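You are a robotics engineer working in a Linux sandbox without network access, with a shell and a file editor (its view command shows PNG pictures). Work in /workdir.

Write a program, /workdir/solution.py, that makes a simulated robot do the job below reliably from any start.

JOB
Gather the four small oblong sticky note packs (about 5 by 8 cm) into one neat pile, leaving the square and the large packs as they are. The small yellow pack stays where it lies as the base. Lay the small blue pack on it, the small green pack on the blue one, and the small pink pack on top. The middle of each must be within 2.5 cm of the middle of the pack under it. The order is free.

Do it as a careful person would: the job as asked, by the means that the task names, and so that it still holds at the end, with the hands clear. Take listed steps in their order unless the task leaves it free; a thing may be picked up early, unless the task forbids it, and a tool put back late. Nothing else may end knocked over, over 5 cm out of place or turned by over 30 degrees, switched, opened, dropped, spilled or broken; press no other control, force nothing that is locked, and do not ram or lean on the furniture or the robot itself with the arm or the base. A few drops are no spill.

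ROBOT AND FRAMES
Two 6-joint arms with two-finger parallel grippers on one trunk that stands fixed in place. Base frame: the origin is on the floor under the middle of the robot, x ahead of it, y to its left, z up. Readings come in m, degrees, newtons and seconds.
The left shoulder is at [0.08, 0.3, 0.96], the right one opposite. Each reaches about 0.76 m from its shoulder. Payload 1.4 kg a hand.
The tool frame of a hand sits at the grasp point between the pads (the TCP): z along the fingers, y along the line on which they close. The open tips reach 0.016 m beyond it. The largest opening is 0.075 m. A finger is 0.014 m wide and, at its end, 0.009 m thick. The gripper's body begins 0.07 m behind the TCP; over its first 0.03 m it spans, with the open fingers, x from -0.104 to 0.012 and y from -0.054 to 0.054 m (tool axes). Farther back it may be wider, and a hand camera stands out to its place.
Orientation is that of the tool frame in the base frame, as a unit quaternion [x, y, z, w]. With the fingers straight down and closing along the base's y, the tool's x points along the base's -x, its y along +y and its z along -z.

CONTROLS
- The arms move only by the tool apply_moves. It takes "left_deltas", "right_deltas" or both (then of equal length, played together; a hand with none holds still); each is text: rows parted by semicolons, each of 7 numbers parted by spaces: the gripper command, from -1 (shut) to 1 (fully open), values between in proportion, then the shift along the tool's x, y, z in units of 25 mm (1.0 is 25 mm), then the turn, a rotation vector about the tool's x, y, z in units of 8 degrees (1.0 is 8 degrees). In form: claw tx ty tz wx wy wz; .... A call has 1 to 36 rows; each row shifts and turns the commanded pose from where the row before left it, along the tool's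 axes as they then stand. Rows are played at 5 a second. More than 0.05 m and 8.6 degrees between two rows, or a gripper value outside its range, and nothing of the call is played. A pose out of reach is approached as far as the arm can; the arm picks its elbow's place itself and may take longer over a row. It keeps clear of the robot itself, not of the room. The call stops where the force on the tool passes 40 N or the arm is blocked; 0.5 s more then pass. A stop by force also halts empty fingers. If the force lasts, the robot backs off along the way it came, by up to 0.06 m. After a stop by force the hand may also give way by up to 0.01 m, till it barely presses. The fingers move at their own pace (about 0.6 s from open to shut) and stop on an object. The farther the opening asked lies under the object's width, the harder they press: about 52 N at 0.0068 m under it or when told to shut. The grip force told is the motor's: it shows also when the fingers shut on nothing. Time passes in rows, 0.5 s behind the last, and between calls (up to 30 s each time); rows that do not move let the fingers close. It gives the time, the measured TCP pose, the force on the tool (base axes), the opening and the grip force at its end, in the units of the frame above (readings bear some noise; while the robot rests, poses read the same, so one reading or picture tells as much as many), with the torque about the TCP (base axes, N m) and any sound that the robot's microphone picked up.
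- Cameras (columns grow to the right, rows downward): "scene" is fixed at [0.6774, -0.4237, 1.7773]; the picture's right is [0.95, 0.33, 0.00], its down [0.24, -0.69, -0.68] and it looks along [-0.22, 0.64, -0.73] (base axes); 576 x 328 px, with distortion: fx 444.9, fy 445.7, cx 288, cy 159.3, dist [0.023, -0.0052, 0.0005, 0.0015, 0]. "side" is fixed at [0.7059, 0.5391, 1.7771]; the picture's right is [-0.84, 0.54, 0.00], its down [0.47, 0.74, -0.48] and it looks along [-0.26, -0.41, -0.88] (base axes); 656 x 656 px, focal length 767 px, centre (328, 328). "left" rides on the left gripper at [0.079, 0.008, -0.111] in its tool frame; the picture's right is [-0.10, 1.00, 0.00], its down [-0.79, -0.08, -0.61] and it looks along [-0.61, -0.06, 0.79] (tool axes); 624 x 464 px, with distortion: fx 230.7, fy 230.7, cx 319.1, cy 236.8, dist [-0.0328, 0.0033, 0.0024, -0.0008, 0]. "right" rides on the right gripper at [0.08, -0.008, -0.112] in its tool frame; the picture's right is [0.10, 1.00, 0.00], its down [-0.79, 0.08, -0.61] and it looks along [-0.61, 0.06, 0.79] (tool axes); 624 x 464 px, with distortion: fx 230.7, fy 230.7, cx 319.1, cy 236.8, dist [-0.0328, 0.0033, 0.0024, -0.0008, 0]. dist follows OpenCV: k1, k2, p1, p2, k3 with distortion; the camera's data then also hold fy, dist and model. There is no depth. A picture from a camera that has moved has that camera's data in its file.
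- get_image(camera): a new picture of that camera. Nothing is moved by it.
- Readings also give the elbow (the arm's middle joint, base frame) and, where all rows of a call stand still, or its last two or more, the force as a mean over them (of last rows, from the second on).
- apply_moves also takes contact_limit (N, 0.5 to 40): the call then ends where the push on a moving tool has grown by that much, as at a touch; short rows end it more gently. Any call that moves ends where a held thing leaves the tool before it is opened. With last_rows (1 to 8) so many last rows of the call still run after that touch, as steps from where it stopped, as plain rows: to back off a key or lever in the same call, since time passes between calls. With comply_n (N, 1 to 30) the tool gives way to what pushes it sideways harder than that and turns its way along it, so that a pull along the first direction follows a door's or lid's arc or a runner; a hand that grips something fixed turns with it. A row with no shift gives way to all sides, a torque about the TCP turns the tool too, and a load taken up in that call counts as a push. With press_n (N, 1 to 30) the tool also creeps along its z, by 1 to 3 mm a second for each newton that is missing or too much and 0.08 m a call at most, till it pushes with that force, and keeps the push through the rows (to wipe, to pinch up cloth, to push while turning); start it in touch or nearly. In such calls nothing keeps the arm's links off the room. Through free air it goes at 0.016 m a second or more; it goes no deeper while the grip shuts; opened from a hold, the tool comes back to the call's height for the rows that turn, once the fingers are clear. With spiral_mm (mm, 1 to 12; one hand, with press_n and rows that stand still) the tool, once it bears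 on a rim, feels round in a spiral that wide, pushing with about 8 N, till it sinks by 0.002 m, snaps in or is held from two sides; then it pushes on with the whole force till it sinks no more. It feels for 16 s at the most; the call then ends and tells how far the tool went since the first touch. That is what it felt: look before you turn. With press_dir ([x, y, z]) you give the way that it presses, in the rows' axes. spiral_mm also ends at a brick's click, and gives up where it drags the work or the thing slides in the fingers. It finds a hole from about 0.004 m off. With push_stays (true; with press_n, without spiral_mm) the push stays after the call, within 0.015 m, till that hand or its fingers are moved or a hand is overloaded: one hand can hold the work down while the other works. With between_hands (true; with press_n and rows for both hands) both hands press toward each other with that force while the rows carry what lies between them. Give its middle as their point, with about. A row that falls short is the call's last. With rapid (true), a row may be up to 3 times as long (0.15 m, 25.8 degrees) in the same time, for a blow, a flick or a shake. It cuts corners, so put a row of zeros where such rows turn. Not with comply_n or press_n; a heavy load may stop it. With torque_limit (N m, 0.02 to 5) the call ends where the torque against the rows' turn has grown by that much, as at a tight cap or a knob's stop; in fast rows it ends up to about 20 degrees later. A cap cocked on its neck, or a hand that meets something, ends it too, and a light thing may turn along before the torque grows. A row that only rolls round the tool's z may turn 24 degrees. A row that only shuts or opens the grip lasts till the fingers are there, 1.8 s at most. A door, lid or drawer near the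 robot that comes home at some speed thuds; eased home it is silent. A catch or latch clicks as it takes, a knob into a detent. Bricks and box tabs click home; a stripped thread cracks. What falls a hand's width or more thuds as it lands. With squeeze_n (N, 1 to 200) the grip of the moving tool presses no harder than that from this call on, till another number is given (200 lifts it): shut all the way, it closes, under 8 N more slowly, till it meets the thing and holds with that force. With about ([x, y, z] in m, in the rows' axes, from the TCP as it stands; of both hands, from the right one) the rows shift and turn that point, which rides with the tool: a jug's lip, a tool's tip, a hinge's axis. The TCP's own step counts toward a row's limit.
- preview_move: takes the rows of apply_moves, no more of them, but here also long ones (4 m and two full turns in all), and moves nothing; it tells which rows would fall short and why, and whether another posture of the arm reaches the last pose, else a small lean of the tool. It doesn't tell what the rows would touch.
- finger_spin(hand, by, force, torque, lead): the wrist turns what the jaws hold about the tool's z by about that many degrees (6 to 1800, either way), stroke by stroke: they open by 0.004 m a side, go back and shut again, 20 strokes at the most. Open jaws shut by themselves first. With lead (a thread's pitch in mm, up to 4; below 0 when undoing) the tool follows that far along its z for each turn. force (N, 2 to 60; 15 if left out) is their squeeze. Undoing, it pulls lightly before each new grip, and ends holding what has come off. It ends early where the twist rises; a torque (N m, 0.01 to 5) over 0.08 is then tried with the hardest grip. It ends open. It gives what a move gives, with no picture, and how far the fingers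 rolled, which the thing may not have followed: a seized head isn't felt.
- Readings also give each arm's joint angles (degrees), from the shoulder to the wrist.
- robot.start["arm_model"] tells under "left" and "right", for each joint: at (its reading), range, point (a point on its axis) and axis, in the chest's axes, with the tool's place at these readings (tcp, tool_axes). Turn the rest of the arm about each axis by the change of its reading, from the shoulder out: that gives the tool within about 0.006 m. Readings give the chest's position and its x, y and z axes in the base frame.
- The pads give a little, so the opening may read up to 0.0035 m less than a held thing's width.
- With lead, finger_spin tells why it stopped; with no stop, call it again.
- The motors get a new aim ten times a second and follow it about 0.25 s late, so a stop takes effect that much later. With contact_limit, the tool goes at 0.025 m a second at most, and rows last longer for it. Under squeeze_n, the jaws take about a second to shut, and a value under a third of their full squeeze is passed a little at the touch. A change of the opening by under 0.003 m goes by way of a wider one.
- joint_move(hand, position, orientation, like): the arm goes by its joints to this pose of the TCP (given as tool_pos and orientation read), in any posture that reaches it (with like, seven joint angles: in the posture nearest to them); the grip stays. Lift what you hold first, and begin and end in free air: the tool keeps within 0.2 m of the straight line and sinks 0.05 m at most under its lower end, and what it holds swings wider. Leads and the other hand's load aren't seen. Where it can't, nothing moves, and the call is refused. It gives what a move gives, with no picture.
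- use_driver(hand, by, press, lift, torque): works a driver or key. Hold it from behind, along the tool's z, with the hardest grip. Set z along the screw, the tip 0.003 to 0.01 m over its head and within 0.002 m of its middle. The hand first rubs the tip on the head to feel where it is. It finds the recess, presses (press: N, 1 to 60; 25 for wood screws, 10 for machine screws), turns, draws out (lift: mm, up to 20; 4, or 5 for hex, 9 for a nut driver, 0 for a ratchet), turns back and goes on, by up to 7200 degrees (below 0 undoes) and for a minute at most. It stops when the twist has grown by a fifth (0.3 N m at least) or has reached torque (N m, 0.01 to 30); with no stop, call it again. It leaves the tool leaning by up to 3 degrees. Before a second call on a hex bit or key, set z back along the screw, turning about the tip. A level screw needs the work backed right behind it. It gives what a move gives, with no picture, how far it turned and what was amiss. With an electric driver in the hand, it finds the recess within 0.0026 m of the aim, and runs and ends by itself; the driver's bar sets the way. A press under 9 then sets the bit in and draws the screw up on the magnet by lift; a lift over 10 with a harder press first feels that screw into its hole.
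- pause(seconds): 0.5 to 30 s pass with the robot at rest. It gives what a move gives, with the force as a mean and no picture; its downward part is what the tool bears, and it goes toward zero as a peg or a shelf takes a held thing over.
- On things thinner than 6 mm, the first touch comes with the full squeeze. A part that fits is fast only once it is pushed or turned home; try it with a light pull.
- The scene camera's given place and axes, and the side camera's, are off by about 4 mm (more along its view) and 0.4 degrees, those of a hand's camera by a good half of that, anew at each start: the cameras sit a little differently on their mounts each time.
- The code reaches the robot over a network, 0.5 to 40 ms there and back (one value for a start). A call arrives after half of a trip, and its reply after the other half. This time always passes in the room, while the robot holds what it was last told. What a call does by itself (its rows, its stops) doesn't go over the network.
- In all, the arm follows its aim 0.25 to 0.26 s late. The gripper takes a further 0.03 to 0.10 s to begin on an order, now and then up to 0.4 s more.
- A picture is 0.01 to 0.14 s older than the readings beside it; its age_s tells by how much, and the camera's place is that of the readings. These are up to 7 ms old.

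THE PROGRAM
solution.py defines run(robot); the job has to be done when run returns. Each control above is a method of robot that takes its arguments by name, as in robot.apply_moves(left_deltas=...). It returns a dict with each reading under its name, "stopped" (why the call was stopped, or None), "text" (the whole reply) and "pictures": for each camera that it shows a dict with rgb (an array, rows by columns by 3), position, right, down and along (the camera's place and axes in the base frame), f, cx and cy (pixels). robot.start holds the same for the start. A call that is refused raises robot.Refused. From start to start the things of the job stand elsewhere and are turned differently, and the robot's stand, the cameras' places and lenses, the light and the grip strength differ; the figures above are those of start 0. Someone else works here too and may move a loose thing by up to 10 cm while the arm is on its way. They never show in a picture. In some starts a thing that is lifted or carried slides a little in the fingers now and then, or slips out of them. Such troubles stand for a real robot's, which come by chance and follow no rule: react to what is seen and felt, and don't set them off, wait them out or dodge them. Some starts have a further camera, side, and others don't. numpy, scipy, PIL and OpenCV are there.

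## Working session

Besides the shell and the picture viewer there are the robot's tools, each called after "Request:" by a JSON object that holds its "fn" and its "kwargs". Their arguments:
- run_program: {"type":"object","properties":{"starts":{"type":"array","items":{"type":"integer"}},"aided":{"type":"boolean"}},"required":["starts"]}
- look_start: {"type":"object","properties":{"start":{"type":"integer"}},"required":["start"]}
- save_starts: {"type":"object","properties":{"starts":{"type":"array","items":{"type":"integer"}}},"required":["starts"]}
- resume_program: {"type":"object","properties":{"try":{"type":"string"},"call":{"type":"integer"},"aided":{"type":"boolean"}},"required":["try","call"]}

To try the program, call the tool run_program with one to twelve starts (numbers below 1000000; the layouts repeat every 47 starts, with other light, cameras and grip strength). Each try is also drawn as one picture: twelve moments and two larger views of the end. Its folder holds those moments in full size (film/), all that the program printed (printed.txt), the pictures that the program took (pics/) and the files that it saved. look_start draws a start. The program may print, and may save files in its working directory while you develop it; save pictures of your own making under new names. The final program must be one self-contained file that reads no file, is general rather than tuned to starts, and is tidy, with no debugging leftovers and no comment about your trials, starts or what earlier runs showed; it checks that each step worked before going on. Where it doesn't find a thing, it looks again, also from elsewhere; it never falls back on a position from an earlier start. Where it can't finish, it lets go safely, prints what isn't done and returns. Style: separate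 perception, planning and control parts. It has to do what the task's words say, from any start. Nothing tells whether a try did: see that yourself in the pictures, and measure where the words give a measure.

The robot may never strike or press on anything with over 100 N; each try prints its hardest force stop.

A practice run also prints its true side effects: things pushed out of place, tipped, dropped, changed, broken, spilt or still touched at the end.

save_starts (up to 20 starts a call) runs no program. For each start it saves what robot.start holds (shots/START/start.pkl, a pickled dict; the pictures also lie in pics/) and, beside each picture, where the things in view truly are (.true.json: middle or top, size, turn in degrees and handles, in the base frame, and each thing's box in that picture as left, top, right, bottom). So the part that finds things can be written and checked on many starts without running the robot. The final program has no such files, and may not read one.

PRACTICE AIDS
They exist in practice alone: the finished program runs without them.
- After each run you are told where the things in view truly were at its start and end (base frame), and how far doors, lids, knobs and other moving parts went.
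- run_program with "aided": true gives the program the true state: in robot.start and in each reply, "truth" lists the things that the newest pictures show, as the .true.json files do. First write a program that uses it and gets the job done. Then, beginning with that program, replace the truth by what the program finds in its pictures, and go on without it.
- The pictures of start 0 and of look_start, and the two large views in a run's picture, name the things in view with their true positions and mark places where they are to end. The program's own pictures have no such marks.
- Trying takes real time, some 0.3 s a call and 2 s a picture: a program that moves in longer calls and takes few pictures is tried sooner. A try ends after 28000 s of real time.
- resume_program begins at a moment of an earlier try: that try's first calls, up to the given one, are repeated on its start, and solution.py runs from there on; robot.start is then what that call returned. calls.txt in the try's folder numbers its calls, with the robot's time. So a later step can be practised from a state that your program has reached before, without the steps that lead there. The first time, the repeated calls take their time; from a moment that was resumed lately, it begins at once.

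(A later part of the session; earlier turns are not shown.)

View /workdir/m.png

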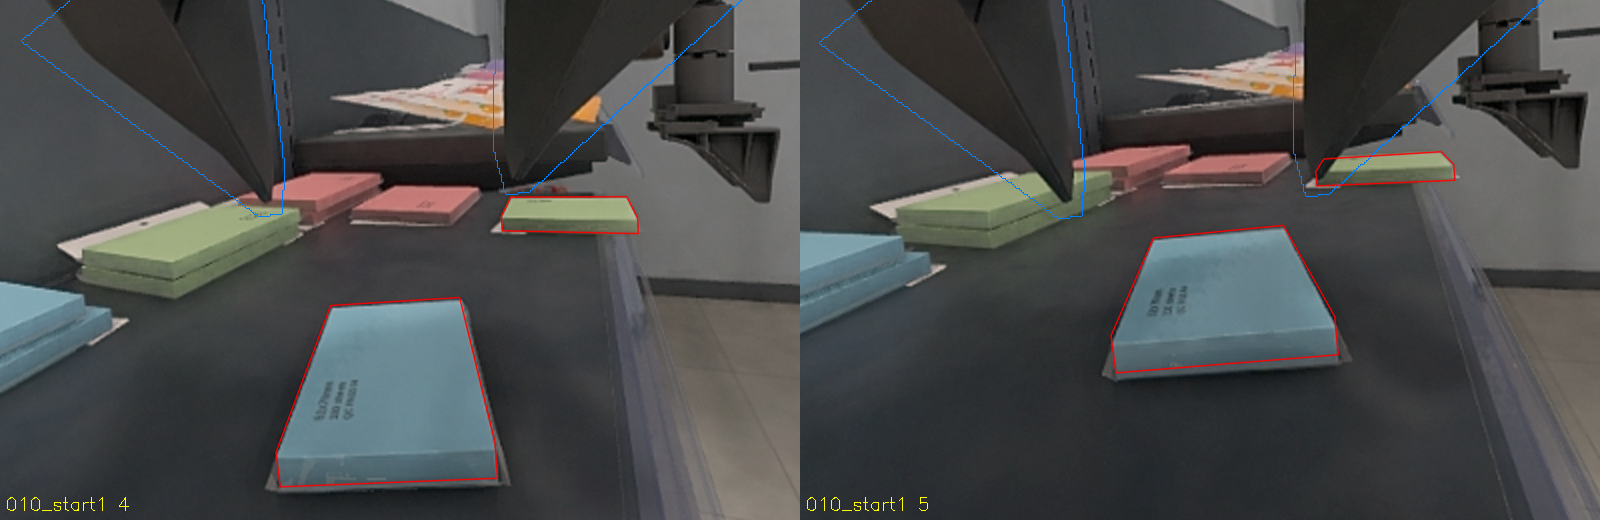

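```bash
cd /workdir && ls && cat build.sh && wc -l src/*.py && cat src/a_head.py src/b_vision.py
```

```text
__pycache__
build.sh
colstat.py
dev.py
exp.py
explib.py
kin.py
lst.py
m.png
m2.png
m_scene.png
m_side.png
mont.py
mp.py
old
pics
reach.py
rl.py
runs
shots
sim.py
solution.py
src
start0
t1.py
t2.py
t3.py
t4.py
t5.py
tail.py
tips.py
#!/bin/bash
cd /workdir; cat src/*.py > solution.py; [ "$1" = final ] || cat tail.py >> solution.py; python -m py_compile solution.py
   57 src/a_head.py
  316 src/b_vision.py
  127 src/c_scene.py
  264 src/d_eyes.py
  107 src/e_kin.py
  182 src/f_plan.py
  134 src/g_arm.py
  261 src/h_job.py
 1448 total
import copy

import cv2
import numpy as np
from scipy.spatial.transform import Rotation

BASE = "yellow"
LAYERS = ("blue", "green", "pink")           # from the bottom up
COLOURS = (BASE,) + LAYERS
PAPER = np.array([0.076, 0.051, 0.009])      # the coloured block of a small pack
WRAPPED = np.array([0.079, 0.054, 0.010])    # the same with its film
THICK = WRAPPED[2]
UP = np.array([0.0, 0.0, 1.0])


def rotation(vector):
    return Rotation.from_rotvec(vector).as_matrix()


def direction(angle):
    return np.stack([np.cos(angle), np.sin(angle), np.zeros_like(angle)], -1)


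def times(length, vector):
    return np.asarray(length)[..., None] * vector


def combinations(*choices):
    """Every combination of the choices, as one flat array per choice."""
    return [grid.ravel() for grid in np.meshgrid(*choices, indexing="ij")]


def fold(angle):
    """An angle between two undirected lines, within a quarter turn of zero."""
    return (angle + np.pi / 2) % np.pi - np.pi / 2


class Pose:
    """Place and axes of a frame, or of many."""

    def __init__(self, place, axes):
        self.place, self.axes = np.array(place, float), np.array(axes, float)

    def apply(self, points):
        return self.place + np.einsum("...ij,...j->...i", self.axes, points)

    def then(self, inner):
        """The outer pose of a frame that is given within this one."""
        return Pose(self.apply(inner.place), self.axes @ inner.axes)

    def inverse(self):
        return Pose(-self.place @ self.axes, self.axes.T)


class Unfinished(Exception):
    """The job can't be taken any further."""


# ---------------------------------------------------------------------------
# Perception: pictures, box models and their fit
# ---------------------------------------------------------------------------

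HUES = {"pink": (-35, 22), "yellow": (36, 68), "green": (72, 150), "blue": (172, 216)}
CORNERS = np.array([[x, y, z] for x in (-.5, .5) for y in (-.5, .5) for z in (0., 1.)])


class Box:
    """A pack: the middle of its underside, its axes and its size."""

    def __init__(self, colour, foot, axes, size):
        self.colour = colour
        self.foot = np.array(foot, float)
        self.axes = np.array(axes, float)
        self.size = np.array(size, float)

    @property
    def yaw(self):
        return np.arctan2(self.axes[1, 0], self.axes[0, 0])

    @property
    def lean(self):
        return np.arccos(min(1.0, abs(self.axes[2, 2])))

    @property
    def top(self):
        return self.points(CORNERS)[:, 2].max()

    @property
    def pose(self):
        return Pose(self.foot, self.axes)

    def at(self, pose):
        return Box(self.colour, pose.place, pose.axes, self.size)

    def flat_at(self, height):
        return self.at(Pose([*self.foot[:2], height], rotation(UP * self.yaw)))

    def points(self, unit):
        return self.foot + (unit * self.size) @ self.axes.T

    def gap_to(self, points):
        """Level distance of points from the box's outline (negative inside)."""
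        local = (np.asarray(points)[..., :2] - self.foot[:2]) @ rotation(UP * self.yaw)[:2, :2]
        over = np.abs(local) - self.size[:2] / 2
        return np.linalg.norm(np.maximum(over, 0), axis=-1) + np.minimum(over.max(-1), 0)

    def entry(self, origin, rays, grow=0.0):
        """Share of each ray's length at which it enters the box (inf for a miss)."""
        start = (origin - self.foot) @ self.axes - UP * self.size[2] / 2
        slope = rays @ self.axes
        slope = np.where(np.abs(slope) < 1e-9, 1e-9, slope)
        half = self.size / 2 + grow
        one, two = (-half - start) / slope, (half - start) / slope
        near, far = np.minimum(one, two).max(1), np.maximum(one, two).min(1)
        return np.where((near < far) & (near > 0), near, np.inf)


class View:
    """A picture with its camera, and how strongly each pixel shows each pack colour."""

    def __init__(self, picture):
        self.place = np.array(picture["position"], float)
        self.axes = Rotation.from_matrix(np.column_stack(
            [picture["right"], picture["down"], picture["along"]])).as_matrix()
        self.focal = np.array([picture["f"], picture.get("fy", picture["f"])])
        self.centre = np.array([picture["cx"], picture["cy"]]) - 0.5
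        self.dist = np.array(picture.get("dist", np.zeros(5)), float)
        self.rgb = self._balanced(np.asarray(picture["rgb"]))
        self.free = np.ones(self.rgb.shape[:2], np.uint8)   # 0 where the hand is in the way
        self.tint, self.strength = self._tints(self.rgb)

    @staticmethod
    def _balanced(rgb):
        image = rgb.astype(np.float32) / 255
        pixels = image[::3, ::3].reshape(-1, 3)
        high = pixels.max(1)
        grey = pixels[(high > 0.12) & (high < 0.95) & (pixels.min(1) > 0.65 * high)]
        if len(grey) > 100:
            image /= np.median(grey / grey.mean(1, keepdims=True), axis=0)
        return image

    @staticmethod
    def _tints(image):
        """Per colour: a measure that ignores shade (for edges) and one that does not."""
        hue, saturation, value = cv2.split(cv2.cvtColor(
            cv2.GaussianBlur(image, (0, 0), 0.6), cv2.COLOR_RGB2HSV))
        tint, strength = {}, {}
        for colour, (low, high) in HUES.items():
            off = np.abs((hue - (low + high) / 2 + 180) % 360 - 180)
            window = np.clip(((high - low) / 2 - off) / 8 + 0.5, 0, 1)
            strength[colour] = saturation * value * window * (1.5 if colour == "green" else 1)
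            tint[colour] = strength[colour] / (value + 0.4)
        return tint, strength

    def project(self, points):
        return self.pixels((points - self.place) @ self.axes)

    def pixels(self, local):
        flat = np.clip(local[..., :2] / np.maximum(local[..., 2:], 1e-4), -2.5, 2.5)
        x, y = flat[..., 0], flat[..., 1]
        k1, k2, p1, p2, k3 = self.dist
        r2 = x * x + y * y
        gain = 1 + r2 * (k1 + r2 * (k2 + r2 * k3))
        bent = np.stack([x * gain + 2 * p1 * x * y + p2 * (r2 + 2 * x * x),
                         y * gain + 2 * p2 * x * y + p1 * (r2 + 2 * y * y)], -1)
        return bent * self.focal + self.centre

    def on_plane(self, pixels, height):
        """Where the pixels' rays meet a level plane (nan where they don't)."""
        flat = cv2.undistortPoints(((pixels - self.centre) / self.focal).reshape(-1, 1, 2),
                                   np.eye(3), self.dist).reshape(-1, 2)
        rays = np.column_stack([flat, np.ones(len(flat))]) @ self.axes.T
        drop = np.where(rays[:, 2] < -0.05, rays[:, 2], np.nan)
        return self.place + rays * ((height - self.place[2]) / drop)[:, None]

    def shows(self, pixels):
        return sample(self.free, pixels, cv2.INTER_NEAREST) > 0

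    def paint(self, image, points, value):
        """Fill the picture of the points' hull, unless it reaches behind the camera."""
        if ((points - self.place) @ self.axes[:, 2]).min() > 0.01:
            cv2.fillConvexPoly(image, cv2.convexHull(self.project(points).astype(np.int32)), value)


def sample(image, pixels, mode=cv2.INTER_LINEAR):
    """The image's values at pixel positions, zero outside it."""
    flat = pixels.reshape(-1, 2).astype(np.float32)
    padded = np.concatenate([flat, np.zeros((256 - len(flat) % 256, 2), np.float32)])
    values = cv2.remap(image, padded.reshape(-1, 256, 2), None, mode).ravel()
    return values[:len(flat)].reshape(pixels.shape[:-1])


class Outline:
    """Points along a box's silhouette in a view, and the colour edges found near them."""

    def __init__(self, view, box, others, reach):
        self.view, self.box = view, box
        self.unit, self.normal = self._silhouette()
        self.length = len(self.unit)
        points = box.points(self.unit)
        pixels = view.project(points)
        seen = view.shows(pixels + 3 * self.normal) & view.shows(pixels - 3 * self.normal)
        rays = points - view.place
        for other in others:
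            if other is not box and np.linalg.norm(other.foot - box.foot) < 0.25:
                entry = other.entry(view.place, rays, 0.001)
                seen &= entry > 0.995 if other.colour != box.colour else np.isinf(entry)
        self.unit, self.normal, pixels = self.unit[seen], self.normal[seen], pixels[seen]
        self.visible = len(self.unit)
        offset, found = self._edges(pixels, reach)
        self.unit, self.normal = self.unit[found], self.normal[found]
        self.edge = pixels[found] + offset[found, None] * self.normal

    def _silhouette(self):
        corners = self.box.points(CORNERS)
        units, normals = [np.zeros((0, 3))], [np.zeros((0, 2))]
        if ((corners - self.view.place) @ self.view.axes[:, 2]).min() > 0.01:
            local = (corners - self.view.place) @ self.view.axes
            hull = cv2.convexHull((local[:, :2] / local[:, 2:] * 100).astype(np.float32),
                                  returnPoints=False).ravel()
            pixels = self.view.pixels(local)
            for a, b in zip(hull, np.roll(hull, -1)):
                length = np.linalg.norm(pixels[b] - pixels[a])
                count = int(np.clip((length - 2) / 3, 0, 14))
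                if count:
                    share = (np.arange(count) + 1.0) / (count + 1)
                    along = (pixels[b] - pixels[a]) / length
                    units.append(CORNERS[a] + share[:, None] * (CORNERS[b] - CORNERS[a]))
                    normals.append(np.tile([along[1], -along[0]], (count, 1)))
        return np.concatenate(units), np.concatenate(normals)

    def _edges(self, pixels, reach):
        """The clearest fall of the box's colour along each outward normal."""
        steps = np.arange(-reach - 2, reach + 2.1, 0.5)
        profile = sample(self.view.tint[self.box.colour],
                         pixels[:, None] + steps[:, None] * self.normal[:, None])
        inside = (profile[:, :-6] + profile[:, 1:-5] + profile[:, 2:-4]) / 3
        outside = (profile[:, 4:-2] + profile[:, 5:-1] + profile[:, 6:]) / 3
        fall, steps = inside - outside, steps[3:-3]
        peak = (fall[:, 1:-1] >= fall[:, :-2]) & (fall[:, 1:-1] > fall[:, 2:])
        merit = peak * fall[:, 1:-1] * (1 - 0.5 * np.abs(steps[1:-1]) / reach)
        best, rows = merit.argmax(1) + 1, np.arange(len(pixels))
        before, at, after = (fall[rows, best + shift] for shift in (-1, 0, 1))
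        offset = steps[best] + 0.25 * (after - before) / np.maximum(2 * at - before - after, 1e-6)
        found = (merit.max(1) > 0) & (at > 0.035) & (at > 0.25 * inside[rows, best])
        return offset - EDGE_BIAS, found

    def misfit(self):
        return ((self.view.project(self.box.points(self.unit)) - self.edge) * self.normal).sum(1)

    def support(self):
        """How many silhouette points lie on an edge."""
        distance = np.linalg.norm(self.box.points(self.unit) - self.view.place, axis=1)
        return (np.abs(self.misfit()) < np.maximum(1.5, 0.0012 * self.view.focal[0] / distance)).sum()


EDGE_BIAS = 0.3     # pixels by which a bright pack spreads over a dark ground


def freedom(shift=0.0, rise=0.0, lean=0.0, yaw=0.0, size=0.0, thickness=0.0):
    """How far a box is expected to be off, in the order of its nine unknowns."""
    return np.array([shift, shift, rise, lean, lean, yaw, size, size, thickness])


def fit(views, boxes, loose_views=(), loose_boxes=(), reaches=(6, 4, 3, 2), others=(),
        rise=0.0):
    """Move cameras and boxes until the silhouettes lie on the colour edges.

    loose_views and loose_boxes pair those that may move with their expected errors;
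    with `rise`, all boxes may also go up or down together. Returns that common rise.
    """
    slot, spreads = {}, [np.array([rise])]
    for thing, spread in list(loose_views) + list(loose_boxes):
        slot[id(thing)] = sum(len(s) for s in spreads)
        spreads.append(np.asarray(spread, float))
    spread = np.concatenate(spreads)
    total = np.zeros(len(spread))
    for reach in reaches:
        outlines = [Outline(view, box, list(boxes) + list(others), reach)
                    for view in views for box in boxes]
        outlines = [outline for outline in outlines if len(outline.unit)]
        for _ in range(3 if outlines else 0):
            matrix, vector = np.eye(len(spread)), -total
            for outline in outlines:
                index, slopes = _slopes(outline, slot)
                slopes = slopes * spread[index]
                misfit = outline.misfit()
                weight = 1 / (1 + (misfit / (0.3 * reach + 0.2)) ** 2) ** 2
                matrix[np.ix_(index, index)] += slopes.T @ (slopes * weight[:, None])
                vector[index] -= slopes.T @ (misfit * weight)
            step = np.linalg.solve(matrix, vector)
            total += step
            step *= spread
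            for view, _ in loose_views:
                part = step[slot[id(view)]:]
                view.place = view.place + part[:3]
                view.axes = rotation(part[3:6]) @ view.axes
            for box, _ in loose_boxes:
                part = step[slot[id(box)]:]
                box.foot = box.foot + part[:3]
                box.axes = rotation(part[3:6]) @ box.axes
                box.size = np.maximum(box.size + part[6:9], 0.004)
            for box in boxes:
                box.foot = box.foot + UP * step[0]
    return total[0] * rise


def _slopes(outline, slot):
    """Which unknowns an outline's misfits depend on, and how."""
    view, box = outline.view, outline.box
    points = box.points(outline.unit)
    moved = view.project(points[:, None] + 1e-5 * np.eye(3)) - view.project(points)[:, None]
    pull = (moved * outline.normal[:, None]).sum(2) / 1e-5
    index, columns = [0], [pull[:, 2:]]
    if id(view) in slot:
        index += range(slot[id(view)], slot[id(view)] + 6)
        columns += [-pull, -np.cross(points - view.place, pull)]
    if id(box) in slot:
        index += range(slot[id(box)], slot[id(box)] + 9)
        columns += [pull, np.cross(points - box.foot, pull), pull @ box.axes * outline.unit]
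    return index, np.hstack(columns)


def patches(view, colour, height):
    """Boxes standing at `height`, as first guesses for the patches of one colour."""
    strength = view.strength[colour] * view.free
    guesses = []
    for level in (0.07, 0.11, 0.16, 0.22, 0.29, 0.37):
        mask = cv2.morphologyEx((strength > level).astype(np.uint8), cv2.MORPH_OPEN,
                                np.ones((3, 3), np.uint8))
        for contour in cv2.findContours(mask, cv2.RETR_EXTERNAL, cv2.CHAIN_APPROX_NONE)[0]:
            area = cv2.contourArea(contour)
            if area < 40:
                continue
            points = view.on_plane(contour[:, 0].astype(float), height + PAPER[2] * 0.6)
            if not np.isfinite(points).all():
                continue
            flat = (points[:, :2] * 1000).astype(np.float32)
            middle, sides, angle = cv2.minAreaRect(flat)
            if (min(sides) < 28 or max(sides) > 165 or np.hypot(*middle) > 1100
                    or cv2.contourArea(flat) < 0.6 * sides[0] * sides[1]):
                continue
            yaw = np.radians(angle + (90 if sides[1] > sides[0] else 0))
            box = Box(colour, [middle[0] / 1000, middle[1] / 1000, height], rotation(UP * yaw),
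                      [max(sides) / 1000, min(sides) / 1000, PAPER[2]])
            if not any(alike(box, guess, 0.007) for guess in guesses):
                guesses.append(box)
    return guesses


def alike(first, second, tolerance):
    """Whether two boxes have much the same outline."""
    corners = first.points(CORNERS)[:, None, :2] - second.points(CORNERS)[:, :2]
    return np.linalg.norm(corners, axis=2).min(1).max() < tolerance


def clearness(view, box):
    """Share of a box's whole silhouette on which its colour ends at no other pack's."""
    outline = Outline(view, box, (), 2)
    if outline.length < 8:
        return 0.0
    beyond = outline.edge + 3 * outline.normal
    bare = np.max([sample(tint, beyond) for tint in view.tint.values()], axis=0) < 0.1
    return ((np.abs(outline.misfit()) < 1.5) * (0.4 + 0.6 * bare)).sum() / outline.length


def filled(view, box):
    """Share of the visible top of a box that has its colour."""
    grid = np.linspace(-0.35, 0.35, 5)
    pixels = view.project(box.points(np.array([[x, y, 1.0] for x in grid for y in grid])))
    seen = view.shows(pixels)
    return (sample(view.tint[box.colour], pixels[seen]) > 0.05).mean() if seen.any() else 0.0
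```

```bash
cd /workdir && cat src/c_scene.py src/d_eyes.py
```

```text
# ---------------------------------------------------------------------------
# Perception: the hand in its own picture, and the map of the shelf
# ---------------------------------------------------------------------------

# Two edges of a finger in tool axes, with y counted outward from its pad.
FINGER_EDGES = (np.array([[-6.3, 0, 14], [-14.8, 0, 4], [-27.2, 0, -15], [-40.6, 0, -35]]) / 1000,
                np.array([[7, 2.4, 12], [7, 5, -6], [7, 14.9, -35]]) / 1000)
FINGER_HULL = np.array([[8, -2, 19], [8, 5, 19], [-9, -2, 19], [-18, -2, 4], [-60, -2, -55],
                        [9, 30, -55], [9, -2, -55]]) / 1000

HAND_ERROR = np.array([0.006] * 3 + [np.radians(3.0)] * 3)    # true pose against the reading
HAND_DRIFT = np.array([0.003] * 3 + [np.radians(1.2)] * 3)    # its change from look to look


def on_fingers(shape, pose, gap):
    """A shape placed on each of the two fingers, in the base frame."""
    return [pose.apply((shape + [0, gap / 2, 0]) * [1, side, 1]) for side in (-1, 1)]


def mount_error(shots):
    """How far the hand camera sits from its given place, in tool axes.

    Found by laying the fingers' known edges on the pictures: (view, pose, gap) each.
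    """
    edges = []
    for view, pose, gap in shots:
        grey = cv2.GaussianBlur(np.sqrt(view.rgb.mean(2)), (0, 0), 0.8)
        lines = [line for edge in FINGER_EDGES for line in on_fingers(edge, pose, gap)]
        share = (np.arange(6)[:, None] + 0.5) / 6
        pieces = [(a, b) for line in lines for a, b in zip(line, line[1:])]
        points = np.concatenate([a + share * (b - a) for a, b in pieces])
        along = np.repeat([view.project(b) - view.project(a) for a, b in pieces], 6, axis=0)
        edges.append((points, along / np.linalg.norm(along, axis=1, keepdims=True),
                      cv2.Sobel(grey, -1, 1, 0) / 8, cv2.Sobel(grey, -1, 0, 1) / 8))
    best = np.zeros(3)
    for step, count in ((0.0012, 6), (0.0003, 4)):
        line = np.arange(-count, count + 1) * step
        shifts = best + np.stack(np.meshgrid(line, line, line), -1).reshape(-1, 3)
        score = np.zeros(len(shifts))
        for (view, pose, _), (points, along, across, down) in zip(shots, edges):
            pixels = view.project(points - (shifts @ pose.axes.T)[:, None])
            slope = sample(across, pixels) * along[:, 1] - sample(down, pixels) * along[:, 0]
            score += np.sqrt(np.abs(slope) + 0.002).mean(1)
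        best = shifts[(score * (1 - 0.004 * ((shifts / 0.0025) ** 2).sum(1))).argmax()]
    return best


def align(view, boxes, shift, turn, tries):
    """Coarse search for the camera pose under which the boxes cover their colours."""
    inner = np.array([[x, y, 0.7] for x in (-.33, 0, .33) for y in (-.28, .28)])
    outer = np.array([[.68, 0, 1], [-.68, 0, 1], [0, .75, 1], [0, -.75, 1]])
    weights = np.array([1.0] * len(inner) + [-0.8] * len(outer))
    masks = {colour: cv2.GaussianBlur(np.clip(tint / 0.1 - 0.3, 0, 1), (0, 0), 2)
             for colour, tint in view.tint.items()}
    random = np.random.default_rng(0)
    start = np.array([shift, shift, 0.7 * shift, turn, turn, turn])
    draws = random.normal(size=(tries, 6)) * start
    draws[0] = 0
    for narrowing in (0.4, 0.3, 0.2, 0.12, 0.07, 0.04, None):
        axes = rotation(draws[:, 3:]) @ view.axes
        score = -0.25 * ((draws / start) ** 2).sum(1)
        for box in boxes:
            points = box.points(np.concatenate([inner, outer])) - view.place
            pixels = view.pixels((points - draws[:, None, :3]) @ axes)
            score += sample(masks[box.colour], pixels) @ weights
        elite = draws[np.argsort(-score)[:tries // 50]]
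        if narrowing:
            draws = np.repeat(elite, 50, axis=0)
            draws[np.arange(len(draws)) % 50 > 0] += (
                random.normal(size=(len(elite) * 49, 6)) * start * narrowing)
    view.place = view.place + elite[0, :3]
    view.axes = rotation(elite[0, 3:]) @ view.axes


def candidates(view, height, colours=COLOURS):
    """Boxes of any size that fit the view's colour patches, with how clearly they do."""
    found = []
    for colour in colours:
        for box in patches(view, colour, height):
            fit([view], [box], (), [(box, freedom(0.01, yaw=0.3, size=0.01))], (4, 3, 2))
            if box.size[1] > box.size[0]:
                box.axes, box.size = box.axes @ rotation(UP * np.pi / 2), box.size[[1, 0, 2]]
            found.append((clearness(view, box) * filled(view, box), box))
    return sorted(found, key=lambda pair: -pair[0])


def smallness(box, scale=1.0, spread=0.005):
    """1 for a box with just the outline of a small pack, falling to 0 for others."""
    return np.exp(-0.5 * (((box.size[:2] * scale - PAPER[:2]) / spread) ** 2).sum())


def shelf_height(views, guess):
    """The height at which most colours show a patch with the size of a small pack."""
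    heights = guess + np.arange(-0.2, 0.2, 0.004)
    votes = np.zeros(len(heights))
    for view in views:
        found = candidates(view, guess)
        scales = (view.place[2] - heights) / (view.place[2] - guess)
        for colour in COLOURS:
            votes += [max([clear * smallness(box, scale, 0.004) for clear, box in found
                           if box.colour == colour], default=0) for scale in scales]
    return heights[votes.argmax()] if votes.max() > 0.5 else None


def overlap(first, second):
    """Share of the smaller of two outlines that the other covers."""
    shapes = [cv2.convexHull((box.points(CORNERS)[:, :2] * 1000).astype(np.float32))
              for box in (first, second)]
    return cv2.intersectConvexConvex(*shapes)[0] / min(cv2.contourArea(s) for s in shapes)


def sort_out(views, height):
    """The small pack of each colour, as far as seen, and the other packs."""
    found = [pair for view in views for pair in candidates(view, height) if pair[0] > 0.4]
    small, others = {}, []
    for colour in COLOURS:
        rated = [(clear ** 2 * smallness(box), box) for clear, box in found if box.colour == colour]
        merit, box = max(rated, key=lambda pair: pair[0], default=(0, None))
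        if merit > 0.2:
            small[colour] = Box(colour, box.foot, box.axes, PAPER)
    for _, box in sorted(found, key=lambda pair: -pair[0] ** 2 * pair[1].size[:2].prod()):
        if all(overlap(box, known) < (0.3 if known.colour == box.colour else 0.7)
               for known in others + list(small.values())):
            others.append(box)
    return small, others



def agreement(view, box, others):
    """Share of a box's visible silhouette that lies on edges, and the share that is visible."""
    outline = Outline(view, box, others, 4)
    return outline.support() / max(outline.visible, 1), outline.visible / max(outline.length, 1)


def search(view, box, spread, covers=(), seeds=(), foreign=None, tries=1500):
    """Shift and turn a box, along its own axes, to where it best covers its colour.

    `covers` may hide it, `seeds` are likely poses, `foreign` tells ground that it can't be on.
    """
    inner = np.array([[x, y, z] for x in (-.42, -.2, .2, .42) for y in (-.38, 0, .38)
                      for z in (.2, .85)])
    rim = [[x, y] for x in (-.35, 0, .35) for y in (-.7, .7)] + [
        [x, y] for x in (-.63, .63) for y in (-.25, .25)]
    outer = np.array([[x, y, z] for z in (0, 1) for x, y in rim])
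    local = np.concatenate([inner, outer]) * box.size
    doubt = 0.4
    mask = np.where(view.free > 0, np.clip(view.tint[box.colour] / 0.1 - 0.3, 0, 1), doubt)
    for cover in covers:
        view.paint(mask, cover.points(CORNERS), doubt)
    mask = cv2.GaussianBlur(mask, (0, 0), 1) - doubt
    random = np.random.default_rng(0)
    draws = random.normal(size=(tries, 6)) * spread
    draws[0] = 0
    for row, seed in enumerate(seeds, 1):
        draws[row] = [*((seed.foot - box.foot) @ box.axes)[:2], 0, 0, 0, fold(seed.yaw - box.yaw)]
    for narrowing in (0.010, 0.006, 0.003, 0.0015, None):
        points = box.pose.apply(local @ rotation(draws[:, 3:]).transpose(0, 2, 1)
                                + draws[:, None, :3])
        values = sample(mask, view.project(points))
        if foreign is not None:
            values[foreign(points)] = -doubt
        beyond = values[:, len(inner):].reshape(len(draws), 2, -1).min(1)
        score = (values[:, :len(inner)].sum(1) - beyond.sum(1)
                 - 0.15 * np.linalg.norm(draws / (spread + 1e-9), axis=1))
        elite = draws[np.argsort(-score)[:tries // 50]]
        if narrowing:
            draws = np.repeat(elite, 50, axis=0)
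            draws[np.arange(len(draws)) % 50 > 0] += random.normal(size=(len(elite) * 49, 6)) * (
                np.minimum(spread / 2, narrowing * np.repeat([1, 25], 3)))
    return box.at(box.pose.then(Pose(elite[0, :3], rotation(elite[0, 3:]))))


class Shelf:
    """The map: the shelf's height, the small packs, and the ground that other things take."""

    CELL, CELLS = 0.002, 500

    def __init__(self, height, packs, large, views):
        self.height, self.packs = height, packs
        self.corner = (np.mean([box.foot[:2] for box in packs.values()], axis=0)
                       - self.CELL * self.CELLS / 2)
        self.taken = self._coloured_ground(views)
        self.clearance = self._distance(np.max(list(self.taken.values()), axis=0))
        middles = self._cells(np.array([box.foot for box in large + list(packs.values())]))
        safe = np.zeros((self.CELLS, self.CELLS), np.uint8)
        cv2.fillConvexPoly(safe, cv2.convexHull(middles.round().astype(np.int32)), 1)
        self.brink = self._distance(safe)

    def _cells(self, points):
        return (points[..., :2] - self.corner) / self.CELL

    def _distance(self, grid):
        return np.minimum(cv2.distanceTransform(1 - grid, cv2.DIST_L2, 5) * self.CELL, 1.0)

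    def _coloured_ground(self, views):
        """Per colour: the cells that show it, in all views, and hold no small pack."""
        line = np.arange(self.CELLS) * self.CELL
        ground = np.stack([*np.meshgrid(line + self.corner[0], line + self.corner[1]),
                           np.full((self.CELLS, self.CELLS), self.height + 0.007)], -1)
        shown = {colour: np.zeros(ground.shape[:2], bool) for colour in COLOURS}
        bare = np.zeros(ground.shape[:2], bool)
        for view in views:
            pixels, open_to_view = view.project(ground), view.free.copy()
            for box in self.packs.values():
                view.paint(open_to_view, box.points(CORNERS * [1.12, 1.18, 1.6] - 0.3 * UP), 0)
            seen = sample(open_to_view, pixels, cv2.INTER_NEAREST) > 0
            tints = {colour: sample(view.tint[colour], pixels) > 0.07 for colour in COLOURS}
            bare |= seen & ~np.any(list(tints.values()), axis=0)
            for colour in COLOURS:
                shown[colour] |= seen & tints[colour]
        return {colour: cv2.morphologyEx((shown[colour] & ~bare).astype(np.uint8), cv2.MORPH_OPEN,
                                         np.ones((5, 5), np.uint8)) for colour in COLOURS}

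    def has_large(self, colour, points):
        return sample(self.taken[colour], self._cells(points), cv2.INTER_NEAREST) > 0

    def gap_to_large(self, points):
        return sample(self.clearance, self._cells(points))

    def gap(self, points, without=None):
        """Level distance from points to anything that stands higher than they are."""
        gap = np.where(points[..., 2] < self.height + 2 * THICK, self.gap_to_large(points), 1.0)
        for box in self.besides(without):
            gap = np.where(points[..., 2] < box.top,
                           np.minimum(gap, box.gap_to(points) - 0.0015), gap)
        return gap

    def astray(self, points):
        """How far points lie outside the area between the packs, which is surely shelf."""
        return 1 - sample(1 - self.brink, self._cells(points))

    def besides(self, colour):
        return [box for box in self.packs.values() if box.colour != colour]

    def lying_on(self, box):
        return [other for other in self.besides(box.colour)
                if other.top > box.top + THICK / 3 and overlap(box, other) > 0.03]

    def level(self, box):
        return round((box.foot[2] - self.height) / THICK)

    def bears(self, box):
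        """Whether there is something for a flat box to lie on, and nothing in its place."""
        level = self.level(box)
        near = [other for other in self.besides(box.colour) if overlap(box, other) > 0.08]
        if any(self.level(other) == level for other in near):
            return False
        return (level == 0 or any(self.level(other) == level - 1 for other in near)
                or (level <= 2 and self.gap_to_large(box.foot) < 0.01))


class Eyes:
    """Keeps the map of the packs, and the hand's true place in it, up to date."""

    def __init__(self, robot, arm):
        self.robot, self.arm = robot, arm
        self.shelf = None
        self.mount = np.zeros(3)     # the camera's error on its mount, in tool axes
        self.held = None             # the pack between the fingers, in the tool frame
        self.seen = set()            # the colours that the last look confirmed
        self.lost = {}               # packs that have left the place where they were last seen

    def hand_view(self):
        """A new picture from the hand, with its camera where the hand is believed to be."""
        arm = self.arm
        view = View(self.robot.get_image(camera=arm.side)["pictures"][arm.side])
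        view.on_hand = arm.read_pose.inverse().then(Pose(view.place, view.axes))
        self._seat(view, arm.pose, arm.gap)
        return view

    def _seat(self, view, hand, gap):
        camera = hand.then(Pose(view.on_hand.place + self.mount, view.on_hand.axes))
        view.place, view.axes = camera.place, camera.axes
        view.free[:] = 1
        for hull in on_fingers(FINGER_HULL, hand, gap):
            view.paint(view.free, hull, 0)

    def _hand_in(self, view):
        on_hand = Pose(view.on_hand.place + self.mount, view.on_hand.axes)
        return Pose(view.place, view.axes).then(on_hand.inverse())

    def chart(self, shots, height, rough):
        """Make the map from (view, hand pose, gap) shots, given roughly placed packs."""
        if self.shelf is None:
            self.mount = mount_error(shots)
        for shot in shots:
            self._seat(*shot)
        views = [view for view, _, _ in shots]
        read = np.array([view.place for view in views])
        for index, view in enumerate(views):
            if index:
                view.place = view.place + views[0].place - read[0]
            align(view, rough, 0.012 if index else 0.03, np.radians(3), 5000)
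            fit([view], rough, [(view, 3 * HAND_ERROR)], (), (10, 8, 6, 4))
        error = (read - [view.place for view in views]).mean(0)
        height += error[2]
        for view in views:
            view.place = view.place + error
        for _ in range(2):
            packs, large = sort_out(views, height)
            height += fit(views, list(packs.values()) + large,
                          [(view, HAND_ERROR) for view in views],
                          [(box, freedom(0.008, yaw=0.06)) for box in packs.values()]
                          + [(box, freedom(0.01, 0.005, 0, 0.1, 0.01, 0.008)) for box in large],
                          (8, 6, 4, 3, 2, 2), rise=0.01)
        packs = {colour: box for colour, box in packs.items() if self._sure(views, box)}
        large = [box for box in large if box.size[:2].min() > 0.06 and self._sure(views, box)]
        if len(packs) >= 2:
            self.shelf = Shelf(height, packs, large, views)
            self.arm.seen_at(self._hand_in(views[-1]))

    @staticmethod
    def _sure(views, box):
        marks = [agreement(view, box, ()) for view in views]
        marks = [share for share, visible in marks if visible > 0.6]
        return len(marks) > 0 and np.mean(marks) > 0.6

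    def look(self, moved=None):
        """Take a picture and follow the hand and the packs; `moved` was just handled."""
        view, shelf = self.hand_view(), self.shelf
        if self.held is not None:
            self._follow_held(view)
        in_view = [box for box in shelf.packs.values() if self._agreement(view, box)[1] > 0.3]
        guess = Pose(view.place, view.axes)
        steady = [box for box in in_view if box.colour != moved]
        for _ in range(2):
            view.place, view.axes = guess.place, guess.axes
            if steady:
                align(view, steady, 0.003, np.radians(1), 1000)
                fit([view], steady, [(view, HAND_DRIFT)], (), (8, 6, 4, 3), shelf.besides(None))
            fitting = [box for box in steady if self._agreement(view, box)[0] > 0.4]
            if len(fitting) == len(steady):
                break
            steady = fitting
        missing = [box for box in in_view if box not in steady]
        for box in missing:
            self.lost[box.colour] = shelf.packs.pop(box.colour)
        for box in sorted(self.lost.values(), key=lambda box: box.foot[2]):
            found = self._find(view, box, steady)
            if found is not None:
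                shelf.packs[box.colour] = found
                steady.append(found)
                del self.lost[box.colour]
        fit([view], steady, [(view, HAND_DRIFT)],
            [(box, freedom(0.002, yaw=0.03)) for box in steady], (5, 4, 3, 2), shelf.besides(None))
        self.seen = {box.colour for box in steady}
        self.arm.seen_at(self._hand_in(view))

    def _agreement(self, view, box):
        return agreement(view, box, self.shelf.besides(box.colour))

    def _follow_held(self, view):
        """Measure how the held pack sits between the fingers, and hide it from the view."""
        hand = self._hand_in(view)
        box = search(view, self.held.at(hand.then(self.held.pose)),
                     np.array([0.008, 0.0005, 0.002, 0, 0.08, 0]))
        fit([view], [box], (), [(box, freedom(0.003, 0.002, 0.04, 0.02))], (6, 4, 3, 2))
        if agreement(view, box, ())[0] > 0.4:
            self.held = box.at(hand.inverse().then(box.pose))
        view.paint(view.free, box.points(CORNERS * [1.08, 1.1, 1.4] - 0.2 * UP), 0)

    def _find(self, view, last, steady):
        """A pack that isn't where it was: flat on the shelf, on another pack, or leaning."""
        shelf, colour = self.shelf, last.colour
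        others = shelf.besides(colour)
        rated = []
        for level in range(len(COLOURS)):
            height = shelf.height + level * THICK
            box = search(view, last.flat_at(height), np.array([0.04, 0.04, 0, 0, 0, 0.7]),
                         [other for other in others if other.top > height + THICK],
                         patches(view, colour, height),
                         lambda points: shelf.has_large(colour, points))
            if shelf.bears(box):
                rated.append(self._tried(view, box, steady, freedom(0.02, yaw=0.2)))
            if level < 2 and (shelf.gap(box.flat_at(shelf.height).points(CORNERS)) < 0.01).any():
                merit, box = self._tried(view, box, steady, freedom(0.02, 0.008, 0.2, 0.2))
                if box.lean > np.radians(5):
                    rated.append((merit - 0.1, box))
        merit, box = max(rated, key=lambda pair: pair[0], default=(0, None))
        return box if merit > 0.55 else None

    def _tried(self, view, box, steady, spread):
        """A box fitted along with a copy of the camera, and how well it then fits."""
        view, box = copy.copy(view), copy.copy(box)
        fit([view], [box] + steady, [(view, HAND_DRIFT)], [(box, spread)], (10, 8, 6, 4, 3, 2),
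            self.shelf.besides(box.colour))
        share, visible = self._agreement(view, box)
        own = 1 - self.shelf.has_large(box.colour, box.points(CORNERS * 0.5)).mean()
        return share * own * min(1, visible / 0.5), box
```

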